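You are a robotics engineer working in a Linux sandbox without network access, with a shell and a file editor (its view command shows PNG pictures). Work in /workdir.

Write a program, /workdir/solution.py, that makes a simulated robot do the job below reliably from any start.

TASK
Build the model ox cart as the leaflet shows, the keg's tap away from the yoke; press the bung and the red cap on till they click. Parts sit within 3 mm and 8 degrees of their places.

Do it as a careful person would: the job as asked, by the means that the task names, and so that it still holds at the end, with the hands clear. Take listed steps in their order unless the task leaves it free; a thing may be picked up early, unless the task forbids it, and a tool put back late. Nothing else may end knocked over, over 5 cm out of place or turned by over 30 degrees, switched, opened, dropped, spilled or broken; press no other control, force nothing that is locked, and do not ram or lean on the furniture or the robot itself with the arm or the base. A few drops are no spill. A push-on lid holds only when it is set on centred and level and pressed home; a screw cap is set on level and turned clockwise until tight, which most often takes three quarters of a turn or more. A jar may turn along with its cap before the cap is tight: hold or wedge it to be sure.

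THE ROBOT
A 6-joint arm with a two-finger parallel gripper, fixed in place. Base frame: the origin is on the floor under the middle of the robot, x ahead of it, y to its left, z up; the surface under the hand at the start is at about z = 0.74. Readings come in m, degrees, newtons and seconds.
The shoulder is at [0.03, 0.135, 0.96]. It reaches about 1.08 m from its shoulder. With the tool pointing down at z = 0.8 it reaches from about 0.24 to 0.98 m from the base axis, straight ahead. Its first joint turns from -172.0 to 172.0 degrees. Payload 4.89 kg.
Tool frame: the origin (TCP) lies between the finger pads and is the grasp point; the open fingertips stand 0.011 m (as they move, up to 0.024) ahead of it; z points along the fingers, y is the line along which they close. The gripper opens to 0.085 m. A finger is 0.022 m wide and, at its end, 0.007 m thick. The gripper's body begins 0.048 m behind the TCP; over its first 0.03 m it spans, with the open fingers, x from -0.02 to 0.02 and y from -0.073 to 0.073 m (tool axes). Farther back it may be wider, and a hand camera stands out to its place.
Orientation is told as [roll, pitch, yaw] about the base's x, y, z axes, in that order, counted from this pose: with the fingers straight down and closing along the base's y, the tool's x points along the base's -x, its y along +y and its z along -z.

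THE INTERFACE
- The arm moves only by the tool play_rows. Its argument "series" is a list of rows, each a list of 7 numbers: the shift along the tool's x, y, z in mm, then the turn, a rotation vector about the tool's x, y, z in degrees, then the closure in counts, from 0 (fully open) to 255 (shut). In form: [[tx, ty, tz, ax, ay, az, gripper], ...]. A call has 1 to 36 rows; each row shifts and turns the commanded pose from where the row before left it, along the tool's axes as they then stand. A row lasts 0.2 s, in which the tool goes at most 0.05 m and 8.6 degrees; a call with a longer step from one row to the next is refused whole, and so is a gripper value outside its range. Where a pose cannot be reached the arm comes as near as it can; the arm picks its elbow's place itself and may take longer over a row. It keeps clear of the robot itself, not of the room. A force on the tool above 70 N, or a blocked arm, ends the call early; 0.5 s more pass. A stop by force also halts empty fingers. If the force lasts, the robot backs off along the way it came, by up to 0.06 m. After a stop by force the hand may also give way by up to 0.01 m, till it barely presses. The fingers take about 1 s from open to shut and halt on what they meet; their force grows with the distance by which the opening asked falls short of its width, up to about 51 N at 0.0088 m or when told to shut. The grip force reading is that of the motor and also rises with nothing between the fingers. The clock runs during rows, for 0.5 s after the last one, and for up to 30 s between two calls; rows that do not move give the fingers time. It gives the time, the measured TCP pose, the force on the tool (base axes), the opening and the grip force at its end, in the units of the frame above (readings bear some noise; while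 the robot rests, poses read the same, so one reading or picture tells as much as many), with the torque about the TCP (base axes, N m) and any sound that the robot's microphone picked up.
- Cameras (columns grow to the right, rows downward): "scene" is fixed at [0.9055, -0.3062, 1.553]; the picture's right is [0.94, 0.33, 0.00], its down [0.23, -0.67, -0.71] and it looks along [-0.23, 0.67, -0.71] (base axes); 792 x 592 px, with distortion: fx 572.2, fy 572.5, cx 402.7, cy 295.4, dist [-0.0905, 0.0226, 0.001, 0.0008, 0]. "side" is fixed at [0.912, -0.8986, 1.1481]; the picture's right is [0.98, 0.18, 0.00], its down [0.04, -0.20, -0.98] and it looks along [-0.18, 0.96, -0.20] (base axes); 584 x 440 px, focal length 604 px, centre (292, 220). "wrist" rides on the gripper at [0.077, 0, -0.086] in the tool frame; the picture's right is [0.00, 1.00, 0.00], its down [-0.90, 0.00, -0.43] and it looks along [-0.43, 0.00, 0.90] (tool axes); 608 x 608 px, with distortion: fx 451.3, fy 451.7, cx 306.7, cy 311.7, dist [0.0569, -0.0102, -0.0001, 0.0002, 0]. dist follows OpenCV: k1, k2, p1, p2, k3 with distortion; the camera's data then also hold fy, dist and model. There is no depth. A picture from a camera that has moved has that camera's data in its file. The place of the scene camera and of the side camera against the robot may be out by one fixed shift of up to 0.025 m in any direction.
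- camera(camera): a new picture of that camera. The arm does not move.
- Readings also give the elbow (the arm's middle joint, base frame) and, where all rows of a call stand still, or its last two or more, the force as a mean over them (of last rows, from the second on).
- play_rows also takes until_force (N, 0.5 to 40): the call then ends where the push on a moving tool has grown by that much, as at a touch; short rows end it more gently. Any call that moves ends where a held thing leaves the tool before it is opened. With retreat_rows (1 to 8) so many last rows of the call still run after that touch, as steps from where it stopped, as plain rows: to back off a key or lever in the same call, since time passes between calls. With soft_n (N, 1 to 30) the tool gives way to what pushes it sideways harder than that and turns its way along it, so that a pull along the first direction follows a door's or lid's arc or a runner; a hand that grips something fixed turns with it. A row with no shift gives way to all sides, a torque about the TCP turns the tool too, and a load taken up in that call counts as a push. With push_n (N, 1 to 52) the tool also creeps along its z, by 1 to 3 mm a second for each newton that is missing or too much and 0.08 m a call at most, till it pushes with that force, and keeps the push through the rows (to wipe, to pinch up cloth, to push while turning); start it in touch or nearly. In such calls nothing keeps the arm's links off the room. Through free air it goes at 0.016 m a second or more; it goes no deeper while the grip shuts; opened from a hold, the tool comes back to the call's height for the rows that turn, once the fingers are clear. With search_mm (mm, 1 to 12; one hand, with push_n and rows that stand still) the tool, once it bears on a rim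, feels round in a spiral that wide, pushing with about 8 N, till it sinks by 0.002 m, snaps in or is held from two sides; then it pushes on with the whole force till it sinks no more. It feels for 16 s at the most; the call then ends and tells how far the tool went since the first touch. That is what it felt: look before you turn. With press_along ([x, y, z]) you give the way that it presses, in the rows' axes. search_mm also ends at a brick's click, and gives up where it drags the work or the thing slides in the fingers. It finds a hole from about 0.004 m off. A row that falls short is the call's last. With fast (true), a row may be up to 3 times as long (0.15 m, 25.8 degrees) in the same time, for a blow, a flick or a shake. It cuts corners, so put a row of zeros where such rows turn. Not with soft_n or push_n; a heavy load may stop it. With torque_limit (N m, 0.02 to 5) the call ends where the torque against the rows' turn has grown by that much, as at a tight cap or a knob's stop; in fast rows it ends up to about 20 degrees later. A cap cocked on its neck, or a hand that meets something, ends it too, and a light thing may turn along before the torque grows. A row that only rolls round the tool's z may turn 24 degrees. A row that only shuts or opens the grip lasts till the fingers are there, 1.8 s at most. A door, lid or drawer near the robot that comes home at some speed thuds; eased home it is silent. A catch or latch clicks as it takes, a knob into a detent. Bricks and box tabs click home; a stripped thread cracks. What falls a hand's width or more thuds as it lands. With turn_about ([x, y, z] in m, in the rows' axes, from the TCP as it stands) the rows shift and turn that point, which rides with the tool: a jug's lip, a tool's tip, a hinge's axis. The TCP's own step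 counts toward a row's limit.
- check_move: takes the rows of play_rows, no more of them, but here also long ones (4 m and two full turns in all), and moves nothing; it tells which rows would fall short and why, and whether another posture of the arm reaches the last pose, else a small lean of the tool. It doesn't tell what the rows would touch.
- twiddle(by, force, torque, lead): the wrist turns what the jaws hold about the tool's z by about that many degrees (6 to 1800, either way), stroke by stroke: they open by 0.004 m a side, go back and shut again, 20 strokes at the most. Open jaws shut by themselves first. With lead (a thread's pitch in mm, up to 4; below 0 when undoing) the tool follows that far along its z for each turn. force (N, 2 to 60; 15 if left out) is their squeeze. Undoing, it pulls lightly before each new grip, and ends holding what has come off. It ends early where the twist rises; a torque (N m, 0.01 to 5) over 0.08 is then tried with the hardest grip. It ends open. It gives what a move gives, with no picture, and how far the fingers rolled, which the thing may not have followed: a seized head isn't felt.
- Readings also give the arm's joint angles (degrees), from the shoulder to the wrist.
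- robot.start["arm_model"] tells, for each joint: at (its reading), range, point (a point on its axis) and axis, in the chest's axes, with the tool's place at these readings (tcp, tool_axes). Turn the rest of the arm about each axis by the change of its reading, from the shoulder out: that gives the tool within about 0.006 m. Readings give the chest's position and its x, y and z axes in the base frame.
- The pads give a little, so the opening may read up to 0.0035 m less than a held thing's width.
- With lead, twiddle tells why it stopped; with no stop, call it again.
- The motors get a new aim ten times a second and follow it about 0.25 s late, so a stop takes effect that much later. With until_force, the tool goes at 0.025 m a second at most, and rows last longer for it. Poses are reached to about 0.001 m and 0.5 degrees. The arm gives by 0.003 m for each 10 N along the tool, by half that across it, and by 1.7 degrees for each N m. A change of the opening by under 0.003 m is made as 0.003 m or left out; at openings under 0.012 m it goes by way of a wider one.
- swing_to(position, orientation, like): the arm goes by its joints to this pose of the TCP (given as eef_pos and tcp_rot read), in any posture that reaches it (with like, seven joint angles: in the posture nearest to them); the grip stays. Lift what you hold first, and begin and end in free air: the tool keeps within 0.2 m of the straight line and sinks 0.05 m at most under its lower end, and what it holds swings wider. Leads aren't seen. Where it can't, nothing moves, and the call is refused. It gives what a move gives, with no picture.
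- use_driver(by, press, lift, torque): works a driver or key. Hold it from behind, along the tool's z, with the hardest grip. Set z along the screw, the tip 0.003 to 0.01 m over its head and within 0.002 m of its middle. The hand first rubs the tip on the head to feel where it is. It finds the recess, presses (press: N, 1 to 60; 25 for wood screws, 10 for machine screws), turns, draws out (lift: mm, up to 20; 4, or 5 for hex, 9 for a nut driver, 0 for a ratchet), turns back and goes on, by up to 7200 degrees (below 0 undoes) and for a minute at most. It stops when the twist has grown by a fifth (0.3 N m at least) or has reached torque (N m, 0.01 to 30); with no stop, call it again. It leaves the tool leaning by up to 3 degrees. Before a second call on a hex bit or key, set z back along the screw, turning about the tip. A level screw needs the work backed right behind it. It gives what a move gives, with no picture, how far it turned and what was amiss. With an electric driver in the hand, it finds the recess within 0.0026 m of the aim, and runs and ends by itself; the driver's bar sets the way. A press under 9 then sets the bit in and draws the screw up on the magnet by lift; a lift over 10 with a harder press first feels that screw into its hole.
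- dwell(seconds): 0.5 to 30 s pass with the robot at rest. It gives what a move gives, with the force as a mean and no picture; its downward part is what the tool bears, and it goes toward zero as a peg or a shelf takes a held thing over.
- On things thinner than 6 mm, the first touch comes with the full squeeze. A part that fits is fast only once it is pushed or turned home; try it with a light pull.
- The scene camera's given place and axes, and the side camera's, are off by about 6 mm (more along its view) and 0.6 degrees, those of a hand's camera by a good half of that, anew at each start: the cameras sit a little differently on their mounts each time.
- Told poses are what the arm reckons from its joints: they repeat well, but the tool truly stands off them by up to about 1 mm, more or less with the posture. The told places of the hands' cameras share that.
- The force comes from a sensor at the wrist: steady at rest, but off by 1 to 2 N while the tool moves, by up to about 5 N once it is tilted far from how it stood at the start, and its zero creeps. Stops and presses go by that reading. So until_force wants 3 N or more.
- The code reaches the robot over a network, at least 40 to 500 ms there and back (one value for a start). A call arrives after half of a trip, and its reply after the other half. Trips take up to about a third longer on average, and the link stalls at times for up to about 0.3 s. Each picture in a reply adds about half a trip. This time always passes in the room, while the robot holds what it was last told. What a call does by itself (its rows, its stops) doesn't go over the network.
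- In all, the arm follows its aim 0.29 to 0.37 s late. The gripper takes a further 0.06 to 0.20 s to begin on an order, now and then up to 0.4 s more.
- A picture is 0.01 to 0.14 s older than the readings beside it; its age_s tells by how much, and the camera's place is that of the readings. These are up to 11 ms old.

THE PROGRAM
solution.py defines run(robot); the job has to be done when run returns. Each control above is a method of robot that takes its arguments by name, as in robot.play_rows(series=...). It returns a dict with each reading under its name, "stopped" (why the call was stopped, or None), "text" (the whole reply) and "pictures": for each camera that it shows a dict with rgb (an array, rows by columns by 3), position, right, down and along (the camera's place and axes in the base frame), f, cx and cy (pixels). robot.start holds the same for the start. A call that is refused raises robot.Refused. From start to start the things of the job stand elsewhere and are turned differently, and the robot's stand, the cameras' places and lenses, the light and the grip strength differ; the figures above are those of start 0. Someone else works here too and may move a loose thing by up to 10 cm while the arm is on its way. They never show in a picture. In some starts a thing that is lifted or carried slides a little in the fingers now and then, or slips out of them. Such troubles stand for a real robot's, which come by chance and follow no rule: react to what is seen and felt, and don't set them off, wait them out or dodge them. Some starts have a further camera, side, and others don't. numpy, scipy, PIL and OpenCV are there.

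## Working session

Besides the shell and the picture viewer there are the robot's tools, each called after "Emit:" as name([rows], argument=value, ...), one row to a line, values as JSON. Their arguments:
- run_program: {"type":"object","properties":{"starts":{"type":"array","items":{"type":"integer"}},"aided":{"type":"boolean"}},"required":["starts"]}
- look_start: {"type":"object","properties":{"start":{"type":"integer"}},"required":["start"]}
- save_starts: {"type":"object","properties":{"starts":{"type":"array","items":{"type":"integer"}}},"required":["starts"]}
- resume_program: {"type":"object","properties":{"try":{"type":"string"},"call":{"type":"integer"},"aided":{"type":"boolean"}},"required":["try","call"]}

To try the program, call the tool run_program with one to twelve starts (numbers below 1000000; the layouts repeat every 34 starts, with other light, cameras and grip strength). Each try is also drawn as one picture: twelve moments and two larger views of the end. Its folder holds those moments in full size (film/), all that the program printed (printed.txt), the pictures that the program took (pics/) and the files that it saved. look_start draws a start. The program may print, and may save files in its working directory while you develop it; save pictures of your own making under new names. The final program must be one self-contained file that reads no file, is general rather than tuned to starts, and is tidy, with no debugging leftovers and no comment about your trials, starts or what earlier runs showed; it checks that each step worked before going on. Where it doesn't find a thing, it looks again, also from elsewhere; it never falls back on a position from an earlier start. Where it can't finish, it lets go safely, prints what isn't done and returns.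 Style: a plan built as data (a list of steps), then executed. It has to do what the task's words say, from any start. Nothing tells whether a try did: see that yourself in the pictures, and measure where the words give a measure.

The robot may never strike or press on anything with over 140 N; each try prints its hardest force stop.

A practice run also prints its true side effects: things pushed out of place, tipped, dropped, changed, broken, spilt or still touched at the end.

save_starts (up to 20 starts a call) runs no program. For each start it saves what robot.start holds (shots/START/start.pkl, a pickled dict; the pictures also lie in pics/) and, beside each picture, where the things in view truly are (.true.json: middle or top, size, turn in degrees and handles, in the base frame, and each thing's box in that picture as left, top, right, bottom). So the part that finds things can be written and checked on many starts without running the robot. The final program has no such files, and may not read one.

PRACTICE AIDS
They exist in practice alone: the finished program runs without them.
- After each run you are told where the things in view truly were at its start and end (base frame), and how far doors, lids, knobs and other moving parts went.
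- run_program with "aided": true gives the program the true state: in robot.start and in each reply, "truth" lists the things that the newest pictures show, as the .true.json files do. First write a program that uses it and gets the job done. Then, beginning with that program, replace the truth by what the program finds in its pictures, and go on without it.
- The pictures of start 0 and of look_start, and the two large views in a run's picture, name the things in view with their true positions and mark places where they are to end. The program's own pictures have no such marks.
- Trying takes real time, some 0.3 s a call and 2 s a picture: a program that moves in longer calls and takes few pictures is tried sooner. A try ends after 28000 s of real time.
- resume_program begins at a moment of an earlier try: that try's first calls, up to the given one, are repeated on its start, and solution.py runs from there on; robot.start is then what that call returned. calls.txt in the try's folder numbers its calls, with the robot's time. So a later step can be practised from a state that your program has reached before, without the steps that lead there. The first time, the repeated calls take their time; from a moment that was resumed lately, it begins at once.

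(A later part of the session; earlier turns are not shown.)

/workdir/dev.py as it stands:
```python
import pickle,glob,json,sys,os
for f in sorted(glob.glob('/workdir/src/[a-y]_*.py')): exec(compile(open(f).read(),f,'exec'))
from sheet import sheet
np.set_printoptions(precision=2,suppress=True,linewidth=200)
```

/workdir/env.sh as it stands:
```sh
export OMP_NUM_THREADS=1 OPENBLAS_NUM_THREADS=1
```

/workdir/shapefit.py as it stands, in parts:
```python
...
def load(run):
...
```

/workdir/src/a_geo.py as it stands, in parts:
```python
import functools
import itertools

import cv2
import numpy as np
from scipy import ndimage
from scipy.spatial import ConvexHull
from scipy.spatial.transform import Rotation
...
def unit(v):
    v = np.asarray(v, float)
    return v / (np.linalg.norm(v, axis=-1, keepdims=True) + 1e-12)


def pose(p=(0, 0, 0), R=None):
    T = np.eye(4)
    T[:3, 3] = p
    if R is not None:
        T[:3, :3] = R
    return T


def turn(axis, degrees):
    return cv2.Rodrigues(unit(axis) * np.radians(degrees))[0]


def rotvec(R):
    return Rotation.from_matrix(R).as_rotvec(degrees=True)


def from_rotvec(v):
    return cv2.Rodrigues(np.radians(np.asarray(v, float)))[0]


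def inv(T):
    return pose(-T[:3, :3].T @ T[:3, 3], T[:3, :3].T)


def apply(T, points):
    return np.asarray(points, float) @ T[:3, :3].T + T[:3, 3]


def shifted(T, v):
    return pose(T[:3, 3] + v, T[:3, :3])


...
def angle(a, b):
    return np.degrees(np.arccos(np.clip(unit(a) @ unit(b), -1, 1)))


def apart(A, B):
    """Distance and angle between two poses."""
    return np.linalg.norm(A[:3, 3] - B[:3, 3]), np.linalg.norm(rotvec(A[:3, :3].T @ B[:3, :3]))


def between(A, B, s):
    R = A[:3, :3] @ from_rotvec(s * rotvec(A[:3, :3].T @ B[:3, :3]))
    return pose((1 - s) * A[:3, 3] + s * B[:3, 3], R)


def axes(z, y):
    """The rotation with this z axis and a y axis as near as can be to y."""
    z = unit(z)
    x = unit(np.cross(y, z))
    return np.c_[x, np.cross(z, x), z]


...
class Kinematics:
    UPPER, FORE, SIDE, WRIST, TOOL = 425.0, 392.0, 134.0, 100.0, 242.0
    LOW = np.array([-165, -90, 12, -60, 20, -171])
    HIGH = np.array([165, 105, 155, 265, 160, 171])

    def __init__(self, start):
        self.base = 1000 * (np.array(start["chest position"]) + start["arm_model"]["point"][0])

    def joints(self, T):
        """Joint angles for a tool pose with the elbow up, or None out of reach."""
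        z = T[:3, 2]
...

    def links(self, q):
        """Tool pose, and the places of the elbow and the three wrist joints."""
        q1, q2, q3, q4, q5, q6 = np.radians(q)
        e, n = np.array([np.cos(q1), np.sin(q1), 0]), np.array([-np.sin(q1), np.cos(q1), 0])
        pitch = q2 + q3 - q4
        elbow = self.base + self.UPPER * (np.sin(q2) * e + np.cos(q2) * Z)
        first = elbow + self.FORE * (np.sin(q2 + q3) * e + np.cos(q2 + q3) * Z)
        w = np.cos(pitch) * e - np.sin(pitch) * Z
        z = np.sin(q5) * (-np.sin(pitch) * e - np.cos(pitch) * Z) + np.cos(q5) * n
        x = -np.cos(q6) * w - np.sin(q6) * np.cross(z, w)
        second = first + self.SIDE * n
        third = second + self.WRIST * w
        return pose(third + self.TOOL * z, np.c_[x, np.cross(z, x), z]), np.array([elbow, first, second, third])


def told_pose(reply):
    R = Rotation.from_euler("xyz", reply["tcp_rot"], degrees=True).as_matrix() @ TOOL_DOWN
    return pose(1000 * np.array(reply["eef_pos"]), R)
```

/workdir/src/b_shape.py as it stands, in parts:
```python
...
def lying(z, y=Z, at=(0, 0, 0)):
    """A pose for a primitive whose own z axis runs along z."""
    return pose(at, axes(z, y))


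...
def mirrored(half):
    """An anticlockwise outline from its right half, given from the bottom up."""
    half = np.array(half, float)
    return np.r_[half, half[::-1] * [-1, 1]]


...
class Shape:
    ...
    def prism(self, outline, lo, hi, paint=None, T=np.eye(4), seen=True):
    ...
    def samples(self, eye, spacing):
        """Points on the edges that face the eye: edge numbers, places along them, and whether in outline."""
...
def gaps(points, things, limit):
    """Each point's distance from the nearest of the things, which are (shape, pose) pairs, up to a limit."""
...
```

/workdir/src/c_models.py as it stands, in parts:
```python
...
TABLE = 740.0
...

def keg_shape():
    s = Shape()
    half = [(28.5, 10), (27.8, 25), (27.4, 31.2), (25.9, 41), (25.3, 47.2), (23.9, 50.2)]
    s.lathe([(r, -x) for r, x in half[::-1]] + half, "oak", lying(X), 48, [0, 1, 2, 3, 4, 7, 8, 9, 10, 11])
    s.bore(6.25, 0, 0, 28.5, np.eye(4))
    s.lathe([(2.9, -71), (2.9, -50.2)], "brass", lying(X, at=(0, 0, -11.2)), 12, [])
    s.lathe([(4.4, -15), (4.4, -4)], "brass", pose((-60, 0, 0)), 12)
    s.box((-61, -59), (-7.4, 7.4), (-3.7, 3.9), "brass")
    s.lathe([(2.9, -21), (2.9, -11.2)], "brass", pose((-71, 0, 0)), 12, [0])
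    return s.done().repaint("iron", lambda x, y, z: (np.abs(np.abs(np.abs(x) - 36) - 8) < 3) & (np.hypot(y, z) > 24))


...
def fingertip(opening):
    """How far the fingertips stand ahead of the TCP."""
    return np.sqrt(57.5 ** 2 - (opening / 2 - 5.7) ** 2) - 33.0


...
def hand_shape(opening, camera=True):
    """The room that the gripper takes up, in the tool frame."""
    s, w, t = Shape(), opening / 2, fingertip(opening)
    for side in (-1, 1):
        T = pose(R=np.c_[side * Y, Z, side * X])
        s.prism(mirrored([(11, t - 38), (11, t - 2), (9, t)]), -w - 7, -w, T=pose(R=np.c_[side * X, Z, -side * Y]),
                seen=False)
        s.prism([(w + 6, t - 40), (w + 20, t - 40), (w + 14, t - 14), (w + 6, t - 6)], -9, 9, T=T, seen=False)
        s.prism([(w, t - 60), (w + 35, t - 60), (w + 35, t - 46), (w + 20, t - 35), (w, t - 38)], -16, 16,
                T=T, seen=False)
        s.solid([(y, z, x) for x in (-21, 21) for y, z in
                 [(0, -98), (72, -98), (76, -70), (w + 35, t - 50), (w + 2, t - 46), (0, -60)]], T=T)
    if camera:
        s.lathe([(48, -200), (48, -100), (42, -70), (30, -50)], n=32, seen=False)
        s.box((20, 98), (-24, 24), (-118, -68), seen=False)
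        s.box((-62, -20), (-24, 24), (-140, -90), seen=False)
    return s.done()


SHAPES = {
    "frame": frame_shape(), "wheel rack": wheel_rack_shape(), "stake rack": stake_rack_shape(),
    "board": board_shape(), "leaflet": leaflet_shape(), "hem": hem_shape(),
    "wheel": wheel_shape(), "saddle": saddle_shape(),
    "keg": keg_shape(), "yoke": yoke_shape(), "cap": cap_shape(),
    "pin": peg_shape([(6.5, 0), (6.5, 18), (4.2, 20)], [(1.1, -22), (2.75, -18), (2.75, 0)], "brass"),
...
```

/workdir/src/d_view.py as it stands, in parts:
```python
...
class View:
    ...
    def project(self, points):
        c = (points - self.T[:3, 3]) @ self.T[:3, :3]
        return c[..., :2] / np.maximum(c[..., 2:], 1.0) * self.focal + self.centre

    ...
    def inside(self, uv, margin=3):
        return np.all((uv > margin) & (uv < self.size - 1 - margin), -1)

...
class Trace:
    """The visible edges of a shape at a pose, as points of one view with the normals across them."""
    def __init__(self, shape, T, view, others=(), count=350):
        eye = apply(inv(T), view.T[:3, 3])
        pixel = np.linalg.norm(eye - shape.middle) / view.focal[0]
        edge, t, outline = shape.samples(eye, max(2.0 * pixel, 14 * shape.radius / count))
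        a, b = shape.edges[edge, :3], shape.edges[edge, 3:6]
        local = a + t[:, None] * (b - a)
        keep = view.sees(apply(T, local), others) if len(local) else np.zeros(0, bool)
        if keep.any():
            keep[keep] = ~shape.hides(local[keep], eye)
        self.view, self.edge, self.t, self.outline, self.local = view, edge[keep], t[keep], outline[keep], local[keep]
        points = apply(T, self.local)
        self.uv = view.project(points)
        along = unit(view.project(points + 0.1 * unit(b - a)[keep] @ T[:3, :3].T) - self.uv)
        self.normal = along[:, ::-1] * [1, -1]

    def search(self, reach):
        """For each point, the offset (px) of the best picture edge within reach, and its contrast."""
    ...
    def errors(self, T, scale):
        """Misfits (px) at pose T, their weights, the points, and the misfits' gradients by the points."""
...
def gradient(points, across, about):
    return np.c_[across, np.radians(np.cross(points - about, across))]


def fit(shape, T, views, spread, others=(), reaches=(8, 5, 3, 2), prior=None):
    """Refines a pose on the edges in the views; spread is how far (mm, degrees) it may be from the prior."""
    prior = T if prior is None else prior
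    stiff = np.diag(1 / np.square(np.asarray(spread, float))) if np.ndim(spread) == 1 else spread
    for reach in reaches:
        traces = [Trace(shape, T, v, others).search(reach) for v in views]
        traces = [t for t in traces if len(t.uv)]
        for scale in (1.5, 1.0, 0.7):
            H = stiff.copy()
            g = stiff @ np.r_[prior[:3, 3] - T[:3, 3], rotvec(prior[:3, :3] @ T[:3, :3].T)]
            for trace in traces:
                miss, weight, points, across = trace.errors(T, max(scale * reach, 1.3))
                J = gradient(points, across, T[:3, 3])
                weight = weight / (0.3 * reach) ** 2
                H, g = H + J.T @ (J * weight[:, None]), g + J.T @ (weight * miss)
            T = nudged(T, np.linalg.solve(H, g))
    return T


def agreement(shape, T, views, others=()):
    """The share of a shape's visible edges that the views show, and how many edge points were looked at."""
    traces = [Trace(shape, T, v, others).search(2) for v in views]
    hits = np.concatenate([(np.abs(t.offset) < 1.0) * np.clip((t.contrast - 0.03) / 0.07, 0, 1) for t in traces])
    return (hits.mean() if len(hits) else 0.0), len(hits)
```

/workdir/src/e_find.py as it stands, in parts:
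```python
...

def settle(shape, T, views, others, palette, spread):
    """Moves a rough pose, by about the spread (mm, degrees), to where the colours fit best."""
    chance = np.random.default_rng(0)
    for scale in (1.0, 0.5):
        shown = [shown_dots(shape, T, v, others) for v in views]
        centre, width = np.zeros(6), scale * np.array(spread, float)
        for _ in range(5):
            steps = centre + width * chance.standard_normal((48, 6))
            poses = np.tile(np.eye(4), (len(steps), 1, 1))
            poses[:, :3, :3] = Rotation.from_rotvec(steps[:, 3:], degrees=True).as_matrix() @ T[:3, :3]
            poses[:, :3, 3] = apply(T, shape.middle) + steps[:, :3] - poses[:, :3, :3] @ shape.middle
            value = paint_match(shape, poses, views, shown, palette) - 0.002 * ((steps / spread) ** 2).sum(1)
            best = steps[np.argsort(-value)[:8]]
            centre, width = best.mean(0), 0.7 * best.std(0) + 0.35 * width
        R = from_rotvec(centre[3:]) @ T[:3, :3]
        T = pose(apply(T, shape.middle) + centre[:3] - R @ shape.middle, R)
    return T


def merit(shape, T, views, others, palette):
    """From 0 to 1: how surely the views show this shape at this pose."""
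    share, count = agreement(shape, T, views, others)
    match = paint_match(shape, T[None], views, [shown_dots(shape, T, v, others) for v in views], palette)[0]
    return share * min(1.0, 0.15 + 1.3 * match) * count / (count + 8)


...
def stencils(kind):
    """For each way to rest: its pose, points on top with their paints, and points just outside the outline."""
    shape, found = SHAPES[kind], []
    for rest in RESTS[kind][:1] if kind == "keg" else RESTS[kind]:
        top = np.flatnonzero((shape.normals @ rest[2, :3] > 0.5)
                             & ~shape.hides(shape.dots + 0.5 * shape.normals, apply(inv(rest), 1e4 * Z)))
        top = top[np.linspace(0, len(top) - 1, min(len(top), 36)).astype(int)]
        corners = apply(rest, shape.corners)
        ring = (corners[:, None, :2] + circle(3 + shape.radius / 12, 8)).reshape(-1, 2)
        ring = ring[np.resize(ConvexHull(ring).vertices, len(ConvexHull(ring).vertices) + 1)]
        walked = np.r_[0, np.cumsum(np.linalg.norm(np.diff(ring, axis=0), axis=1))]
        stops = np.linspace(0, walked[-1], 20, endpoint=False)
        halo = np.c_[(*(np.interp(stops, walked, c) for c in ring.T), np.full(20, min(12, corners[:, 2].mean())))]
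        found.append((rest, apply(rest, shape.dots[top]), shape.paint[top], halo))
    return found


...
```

```bash
cd /workdir && python - <<'E'
s=open('src/a_geo.py').read()
a=s.index("    LOW = np"); b=s.index("    def links(")
s=s[:a]+'''    LOW = np.array([-165, -90, 12, 20, 28, -171])
    HIGH = np.array([165, 105, 155, 240, 143, 171])

    def __init__(self, start):
        self.base = 1000 * (np.array(start["chest position"]) + start["arm_model"]["point"][0])

    def joints(self, T):
        """Joint angles with the elbow up for one tool pose or many; NaN out of reach."""
        z = T[..., :3, 2]
        c = T[..., :3, 3] - self.TOOL * z - self.base
        r = np.hypot(c[..., 0], c[..., 1])
        q1 = np.arctan2(c[..., 1], c[..., 0]) - np.arcsin(self.SIDE / np.maximum(r, self.SIDE))
        e = np.cos(q1)[..., None] * X + np.sin(q1)[..., None] * Y
        pitch = np.arctan2(-dot(z, e), -z[..., 2])
        w = np.cos(pitch)[..., None] * e - np.sin(pitch)[..., None] * Z
        u = c - self.WRIST * w
        k = (dot(u, e) ** 2 + u[..., 2] ** 2 - self.UPPER ** 2 - self.FORE ** 2) / (2 * self.UPPER * self.FORE)
        q3 = np.arccos(k.clip(-1, 1))
        q2 = np.arctan2(dot(u, e), u[..., 2]) - np.arctan2(self.FORE * np.sin(q3), self.UPPER + self.FORE * k)
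        q5 = np.arccos((z[..., 1] * e[..., 0] - z[..., 0] * e[..., 1]).clip(-1, 1))
        q6 = np.arctan2(dot(w, T[..., :3, 1]), -dot(w, T[..., :3, 0]))
        q = np.degrees(np.stack([q1, q2, q3, q2 + q3 - pitch, q5, q6], -1))
        fine = np.all((q > self.LOW) & (q < self.HIGH), -1) & (r > self.SIDE + 60)
        return np.where(fine[..., None], q, np.nan)

    def strain(self, T):
        """How awkward tool poses are: tilted, or near the joints' ends; infinite out of reach."""
        q = self.joints(T)
        spare = np.minimum(q - self.LOW, self.HIGH - q) / (10, 10, 25, 10, 10, 10)
        tilt = np.degrees(np.arccos((-T[..., 2, 2]).clip(-1, 1)))
        return np.nan_to_num((tilt / 28) ** 2 + 4 * (np.maximum(1 - spare, 0) ** 2).sum(-1), nan=np.inf, posinf=np.inf)

'''+s[b:]
s=s.replace('''def pose(p=''','''def dot(a, b):
    return (a * b).sum(-1)


def pose(p=''')
s=s.replace('''def axes(z, y):''','''def swing(a, b):
    """The least rotation that takes direction a to direction b."""
    return turn(np.cross(a, b), angle(a, b))


def pivoted(T, R, point):
    """T turned by R about one of its own points."""
    return pose(apply(T, point) - R @ T[:3, :3] @ point, R @ T[:3, :3])


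def axes(z, y):''')
s=s.replace("import itertools\n","import itertools\nfrom collections import namedtuple\n").replace("from scipy import ndimage\n","")
open('src/a_geo.py','w').write(s)

s=open('src/d_view.py').read()
a=s.index("def fit("); b=s.index("def agreement(")
s=s[:a]+'''def stiffness(spread, R=np.eye(3)):
    """The weights that hold a pose within a spread (mm, degrees) along and about the axes R."""
    B = np.kron(np.eye(2), R)
    return B / np.square(np.asarray(spread, float)) @ B.T


def offset(T, U, point):
    """The shift of one of T's points, and the turn, that take T to U."""
    return np.r_[apply(U, point) - apply(T, point), rotvec(U[:3, :3] @ T[:3, :3].T)]


def fit(shape, T, views, stiff, others=(), reaches=(6, 4, 3, 2), prior=None, pivot=None):
    """Refines a pose on the edges in the views, held to the prior as stiffly as given."""
    prior, pivot = T if prior is None else prior, shape.middle if pivot is None else pivot
    for reach in reaches:
        traces = [t.search(reach) for t in (Trace(shape, T, v, others) for v in views) if len(t.uv)]
        for scale in (1.5, 1.0, 0.7):
            H, g = stiff.copy(), stiff @ offset(T, prior, pivot)
            for trace in traces:
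                miss, weight, points, across = trace.errors(T, max(scale * reach, 1.3))
                J = gradient(points, across, apply(T, pivot))
                weight = weight / (0.5 * reach) ** 2
                H, g = H + J.T @ (J * weight[:, None]), g + J.T @ (weight * miss)
            step = np.linalg.solve(H, g)
            T = shifted(pivoted(T, from_rotvec(step[3:]), pivot), step[:3])
    return T


'''+s[b:]
s=s.replace('''    hits = np.concatenate([(np.abs(t.offset) < 1.0) * np.clip((t.contrast - 0.03) / 0.07, 0, 1) for t in traces])''','''    hits = np.concatenate([[]] + [(np.abs(t.offset) < t.slack) * np.clip((t.contrast - 0.03) / 0.07, 0, 1) for t in traces])''')
s=s.replace('''        edge, t, outline = shape.samples(''','''        self.slack = np.clip(0.45 / pixel, 1.0, 1.6)
        edge, t, outline = shape.samples(''')
open('src/d_view.py','w').write(s)

s=open('src/e_find.py').read()
s=s.replace('''        found.append((rest, apply(rest''','''        if kind == "hem":
            halo = np.repeat(halo[halo[:, 1] < 15], 2, 0)
        found.append((rest, apply(rest''')
s=s.replace('''def settle(shape, T, views, others, palette, spread):''','''def settle(shape, T, views, others, palette, spread, seed=0):''').replace("default_rng(0)","default_rng(seed)")
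s=s.replace('''        R = from_rotvec(centre[3:]) @ T[:3, :3]
        T = pose(apply(T, shape.middle) + centre[:3] - R @ shape.middle, R)
''','''        T = shifted(pivoted(T, from_rotvec(centre[3:]), shape.middle), centre[:3])
''')
s+='''

def keg_turned_right(T, views, others, palette):
    """The keg's body looks alike all round and from both ends: its tap and bung hole tell how it lies."""
    trials = []
    for end, roll in itertools.product((0, 180), np.arange(0, 360, 15)):
        U = T @ pose(R=turn(Z, end) @ turn(X, roll))
        U = fit(SHAPES["fittings"], U, views, stiffness((0.3, 0.3, 0.3, 8, 0.3, 0.3), U[:3, :3]), others, (6, 3), None, 0 * X)
        trials.append((merit(SHAPES["fittings"], U, views, others, palette), U))
    return fit(SHAPES["keg"], max(trials, key=lambda t: t[0])[1], views, stiffness((2, 2, 2, 3, 3, 3)), others, (3, 2))


def best_fit(kind, starts, views, others, palette):
    """The best pose that can be made of some rough ones, and its merit."""
    shape, fixture = SHAPES[kind], SHAPES[kind].radius > 80

    def refined(T, spread, seed=None):
        near = [v for v in views if v.inside(v.project(apply(T, shape.middle)), -0.6 * shape.radius)]
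        if seed is not None:
            T = settle(shape, T, near, others, palette, spread, seed)
        T = fit(shape, T, near, stiffness(np.maximum(spread, (0, 0, 1, 0, 0, 0))), others)
        return merit(shape, T, near, others, palette), T, near

    level = (8, 8, 0.1, 0.02, 0.02, 6) if fixture else (3, 3, 0.1, 0.5, 0.5, 8)
    trials = [refined(T, level, seed) for T in starts for seed in ([None] if kind == "hem" else [None, 0][fixture:])]
    trials.sort(key=lambda t: -t[0])
    if not trials:
        return 0.0, None
    if not fixture:
        for seed, (_, T, _) in enumerate([trials[0]] + trials[:4]):
            value, T, near = refined(T, (3, 3, 4, 10, 10, 8), seed or None)
            trials.append((value - 0.03, T, near))
    value, T, near = max(trials, key=lambda t: t[0])
    if kind == "keg" and value > 0.3:
        T = keg_turned_right(T, near, others, palette)
        value = merit(shape, T, near, others, palette)
    return value, T
'''
open('src/e_find.py','w').write(s)

s=open('src/c_models.py').read()
s=s.replace("def keg_shape():","def keg_shape(body):").replace('''+ half, "oak", lying(X), 48, [0, 1, 2, 3, 4, 7, 8, 9, 10, 11])''','''+ half, "oak" if body else None, lying(X), 48,
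            [0, 1, 2, 3, 4, 7, 8, 9, 10, 11], body)''').replace('"keg": keg_shape(),','"keg": keg_shape(True), "fittings": keg_shape(False),')
s=s.replace('''        s.prism(mirrored([(11, t - 38), (11, t - 2), (9, t)]), -w - 7, -w, T=pose(R=np.c_[side * X, Z, -side * Y]),
                seen=False)
''','''        s.box((w, w + 7.5), (t - 38, t), (-11, 11), T=T, seen=False)
''')
open('src/c_models.py','w').write(s)
E
cat > src/f_arm.py <<'E'


# ---------------------------------------------------------------- moving the arm

class Setback(Exception):
    """Something went otherwise than planned; the step can be tried again."""


class Room:
    """The things that the robot has to keep clear of."""

    def __init__(self, kinematics, bodies):
        self.kinematics, self.bodies = kinematics, bodies
        self.clouds = [apply(T, shape.cloud) for shape, T in bodies]
        self.boxes = np.array([(c.min(0), c.max(0)) for c in self.clouds]).reshape(-1, 2, 3)

    def around(self, points, limit):
        return np.flatnonzero(np.all((self.boxes[:, 0] < points.max(0) + limit) & (self.boxes[:, 1] > points.min(0) - limit), 1))

    def gap(self, shape, T, limit=20):
        corners = apply(T, shape.corners)
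        near = self.around(corners, limit)
        if not len(near):
            return limit
        return min(gaps(np.concatenate([self.clouds[i] for i in near]), [(shape, T)], limit).min(),
                   gaps(corners, [self.bodies[i] for i in near], limit).min())

    def clearance(self, tool, opening, load=None):
        """The least distance of the arm, the hand and its load (shape, pose in the hand) from everything else."""
        q = self.kinematics.joints(tool)
        if np.isnan(q[0]):
            return -np.inf
        elbow, first, second, third = self.kinematics.links(q)[1]
        balls = np.concatenate([np.linspace(a, b, 6) for a, b in [
            ((elbow + first) / 2, first), (first + 0.2 * (first - second), second), (second + 0.2 * (second - third), third),
            (third - 20 * tool[:3, 2], third + 40 * tool[:3, 2])]])
        found = [gaps(balls, [self.bodies[i] for i in self.around(balls, 80)], 80).min() - 58, balls[:, 2].min() - TABLE - 62]
        for shape, T in [(hand_shape(round(opening)), tool)] + ([(load[0], tool @ load[1])] if load else []):
            height = (shape.corners @ T[2, :3]).min() + T[2, 3] - TABLE
            found += [self.gap(shape, T), height + 4 * (height > 0.85)]
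        return min(found)


def paced(path, longest=44.0, count=1):
    """Poses along a path over 0..1, one for each row, that start and stop gently."""
    while True:
        s = np.linspace(0, 1, count + 1)
        poses = [path(x) for x in 0.25 * s + 0.75 * s * s * (3 - 2 * s)]
        worst = max(max(d / longest, a / 7.8) for d, a in map(apart, poses, poses[1:]))
        if worst <= 1:
            return poses[1:]
        count = int(count * min(worst, 3)) + 1


def route(room, A, B, opening, load=None):
    """Rows' poses from A to B: up as far as needed, across by the joints, and down. None if there is no way."""
    kinematics = room.kinematics

    def clear(poses, margin):
        middles = [between(a, b, 0.5) for a, b in zip(poses, poses[1:])]
        return all(room.clearance(T, opening, load) >= margin for T in poses + middles)

    def lifts(T):
        """Poses above T, drawn in where they would be out of reach, for as long as the way up to them is free."""
        margin = min(room.clearance(T, opening, load) - 1, 3)
        found = [T]
        while found[-1][2, 3] < TABLE + 400:
            ups = [shifted(found[-1], 25 * Z - pull * unit(T[:3, 3] * (1, 1, 0))) for pull in (0, 10, 25, 50, -25)]
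            up = next((U for U in ups if kinematics.joints(U)[2] > 18 and clear([found[-1], U], margin)), None)
            if up is None:
                break
            found.append(up)
        return found

    def leg(poses):
        along = lambda s: between(poses[min(int(s), len(poses) - 2)], poses[min(int(s), len(poses) - 2) + 1], s - min(int(s), len(poses) - 2))
        return paced(lambda s: along(s * (len(poses) - 1))) if len(poses) > 1 else []

    if np.isnan(kinematics.joints(np.array([A, B]))).any():
        return None
    ups, downs = lifts(A), lifts(B)
    for height in TABLE + np.arange(0, 420, 30):
        i, j = (min(np.searchsorted([T[2, 3] for T in side], height), len(side) - 1) for side in (ups, downs))
        qa, qb = kinematics.joints(np.array([ups[i], downs[j]]))
        across = paced(lambda s: kinematics.links(qa + s * (qb - qa))[0])
        if clear([ups[i]] + across, 8 if len(across) < 4 else 16):
            return leg(ups[:i + 1]) + across + leg(downs[j::-1])
    return None


class Arm:
    """Drives the robot, and keeps track of the pose that it was last told (aim) and the one that it reads (at)."""

    def __init__(self, robot):
        self.robot, self.kinematics = robot, Kinematics(robot.start)
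        self.read(robot.start)
        self.aim, self.closure, self.heard = self.at, 0, ""

    def read(self, reply):
        self.at, self.opening = told_pose(reply), 1000 * reply["gripper_width"]
        self.force = np.array(reply["contact_force"])

    def play(self, poses, **options):
        """Runs through the poses, one a row, and tells whether it got to the end."""
        for first in range(0, len(poses), 36):
            some = poses[first:first + 36]
            steps = [inv(a) @ b for a, b in zip([self.aim] + some, some)]
            reply = self.robot.play_rows(
                series=[[*D[:3, 3].tolist(), *rotvec(D[:3, :3]).tolist(), self.closure] for D in steps], **options)
            self.read(reply)
            self.heard += reply["text"]
            if reply["stopped"] or "out of reach" in reply["text"]:
                self.aim = self.at
                return False
            self.aim = some[-1]
        return True

    def follow(self, poses):
        """A move through free air."""
        if not self.play(poses + poses[-1:]):
            raise Setback("the arm was stopped on its way")
        far, turned = apart(self.aim, self.at)
        if far > 1.6 or turned > 0.8:
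            self.aim = self.at
        else:
            self.aim = between(self.aim, self.at, 0.3)

    def line(self, T, longest=30.0):
        self.follow(paced(lambda s: between(self.aim, T, s), longest))

    def feel(self, T, force, step=2.5):
        """Goes straight to T in short rows, and tells whether it met something on the way."""
        far, turned = apart(self.aim, T)
        count = int(max(far / step, turned / 2)) + 1
        return not self.play([between(self.aim, T, (i + 1) / count) for i in range(count)] + [T], until_force=force)

    def open_to(self, opening):
        closure = int(np.clip(round((85.3 - opening) / 0.3355), 0, 255))
        if closure != self.closure:
            self.closure = closure
            self.play([self.aim])

    def shut(self):
        self.closure = 255
        self.play([self.aim, self.aim])
E
cat > src/g_grasp.py <<'E'


# ---------------------------------------------------------------- choosing grasps

# The fingers close along axis on a width about centre, with their tips one of the depths beyond it.
Pinch = namedtuple("Pinch", "centre axis width depths cost")
Grasp = namedtuple("Grasp", "T pinch cost")
Stance = namedtuple("Stance", "cost tool way opening")

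PINCHES = {
    "wheel": [Pinch((0, 44, 0), Z, 12, (14,), 0), Pinch((0, 0, 11), Y, 28, (3,), 4)],
    "pin": [Pinch((0, 0, 9.5), Y, 13, (5, 3.8), 0)],
    "bung": [Pinch((0, 0, 8.5), Y, 18, (5, 3.8), 0), Pinch((0, 0, 4.5), Z, 25, (6, 4), 4)],
    "cap": [Pinch((0, 0, 7.5), Y, 18, (5, 3.8), 0)],
    "stake": [Pinch((0, 0, 63), Y, 12.2, (10, 5, 3.8), 0), Pinch((0, 0, 40), Y, 12.5, (5, 3.8), 3)],
    "saddle": [Pinch((0, 0, 6), X, 14, (4,), 0), Pinch((0, 18, 7), X, 14, (5,), 1.5),
               Pinch((0, 0, 10), Y, 58, (7, 4), 2), Pinch((0, 0, -1.5), Z, 19, (4,), 5)],
    "yoke": [Pinch((0, 0, 7), X, 20, (4.5,), 0), Pinch((0, 45, 11), X, 20, (7,), 3), Pinch((0, 45, 11), Z, 14, (6,), 5)],
    "keg": [Pinch((0, 0, 0), turn(X, roll) @ Y, 57, (12, 6), 0.7 * (roll % 22.5 > 0)) for roll in np.arange(0, 180, 11.25)],
}

# The turns about its own z axis after which a part looks as before.
ROUND = ("wheel", "pin", "bung", "cap", "stake")
SPINS = {kind: np.array([pose(R=turn(Z, a)) for a in range(0, 360, 15 if kind in ROUND else 360 if kind == "keg" else 180)])
         for kind in PINCHES}
SPINS["wheel"] = np.r_[SPINS["wheel"], SPINS["wheel"] @ pose(R=turn(X, 180))]


def nearest_alike(kind, goal, T):
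    """Of the poses in which a part looks as it does at the goal, the one nearest to T."""
    if kind not in ROUND:
        return min(goal @ SPINS[kind], key=lambda U: apart(U, T)[1])
    axis = -goal[:3, 2] if kind == "wheel" and goal[:3, 2] @ T[:3, 2] < 0 else goal[:3, 2]
    return pose(goal[:3, 3], swing(T[:3, 2], axis) @ T[:3, :3])


@functools.cache
def grasps(kind):
    """The tool poses, in a part's own frame, at which the fingers fit round it."""
    found, part = [], Room(None, [(SHAPES[kind], np.eye(4))])
    for pinch in PINCHES[kind]:
        first = -Y if pinch.axis[2] == 1 else np.cross(X if abs(pinch.axis[0]) < 0.5 else Y, pinch.axis)
        for lean in [0] if pinch == PINCHES["wheel"][0] else range(0, 360, 15):
            z = turn(pinch.axis, lean) @ first
            for (rank, depth), aside in itertools.product(enumerate(pinch.depths), (0, -7.2, 7.2)):
                R = axes(z, pinch.axis)
                T = pose(pinch.centre + R @ (aside, 0, depth - fingertip(pinch.width)), R)
                if part.gap(hand_shape(round(pinch.width + 6)), T, 2) > 0.5:
                    cost = pinch.cost + 0.5 * rank + 0.8 * (aside != 0)
                    found += [Grasp(T, pinch, cost), Grasp(T @ pose(R=turn(Z, 180)), pinch, cost)]
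    return found, np.array([g.T for g in found]), np.array([g.cost for g in found])


class Site:
    """A part's pose at which the hand takes it or lets it go; out is the shift that frees the part from there."""

    def __init__(self, room, kind, T, out, from_tool=None):
        self.room, self.kind, self.T, self.out, self.known = room, kind, T, out, {}
        if kind in ROUND and abs(T[2, 2]) < 0.97:
            T = pose(T[:3, 3], axes(T[:3, 2], np.cross(Z, T[:3, 2])))
        self.tools = (T @ SPINS[kind])[None] @ (grasps(kind)[1] if from_tool is None else from_tool)[:, None]
        self.costs = np.full(self.tools.shape[:2], np.inf)
        down = self.tools[..., 2, 2] < -0.42
        self.costs[down] = room.kinematics.strain(self.tools[down])
        self.least = self.costs.min(1)

    def stance(self, number, width):
        """The best way to stand at the part with one of its grasps, or None."""
        if number not in self.known:
            found = []
            for i in np.argsort(self.costs[number]):
                if self.costs[number, i] >= min([np.inf] + [s.cost - 0.3 for s in found]):
                    break
                found += self.tried(self.tools[number, i], self.costs[number, i], width)
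            self.known[number] = min(found, key=lambda s: s.cost, default=None)
        return self.known[number]

    def tried(self, tool, cost, width):
        def least(poses, opening):
            found = np.inf
            for T in poses:
                found = min(found, self.room.clearance(T, opening))
                if found < 0.9:
                    break
            return found

        shut = least([tool, shifted(tool, self.out), shifted(tool, self.out / 2)], width)
        if shut >= 0.9:
            upward = unit(Z - tool[2, 1] * tool[:3, 1])
            for extra, (play, way) in enumerate(itertools.product((11, 7), (upward, -tool[:3, 2]))):
                apart_ = least([shifted(tool, s * way) for s in (0, 12, 26, 42)], width + play)
                if apart_ >= 0.9:
                    tight = max(0, 1 - min(shut, apart_) / 6)
                    return [Stance(cost + 0.5 * extra + 2.5 * tight ** 2, tool, way, width + play)]
        return []


def shared_grasp(here, there, patience=400):
    """The best grasp that serves at both sites: (cost, grasp, stance here, stance there), or None."""
    all_grasps, _, costs = grasps(here.kind)
    bounds, best = costs + here.least + there.least, None
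    for number in np.argsort(bounds)[:patience]:
        if bounds[number] >= (best[0] - 0.5 if best else np.inf):
            break
        grasp = all_grasps[number]
        a = here.stance(number, grasp.pinch.width)
        b = a and there.stance(number, grasp.pinch.width)
        if b and (not best or grasp.cost + a.cost + b.cost < best[0]):
            best = (grasp.cost + a.cost + b.cost, grasp, a, b)
    return best
E
cat > t10.py <<'E'
from dev import *
import time
for k in PINCHES:
    t=time.time(); print(k,len(grasps(k)[0]),round(time.time()-t,1),len(SHAPES[k].cloud),len(SHAPES[k].planes))
print(len(hand_shape(20).planes),len(hand_shape(20).corners),len(SHAPES['frame'].cloud),len(SHAPES['leaflet'].cloud))
E
. ./env.sh; python t10.py
```

```text
wheel 28 0.0 420 48
pin 288 0.0 137 52
bung 576 0.1 144 52
cap 288 0.0 125 62
stake 662 0.1 308 52
saddle 596 0.1 284 38
yoke 218 0.1 636 74
keg 3176 1.2 1074 248
116 156 2237 1630
```

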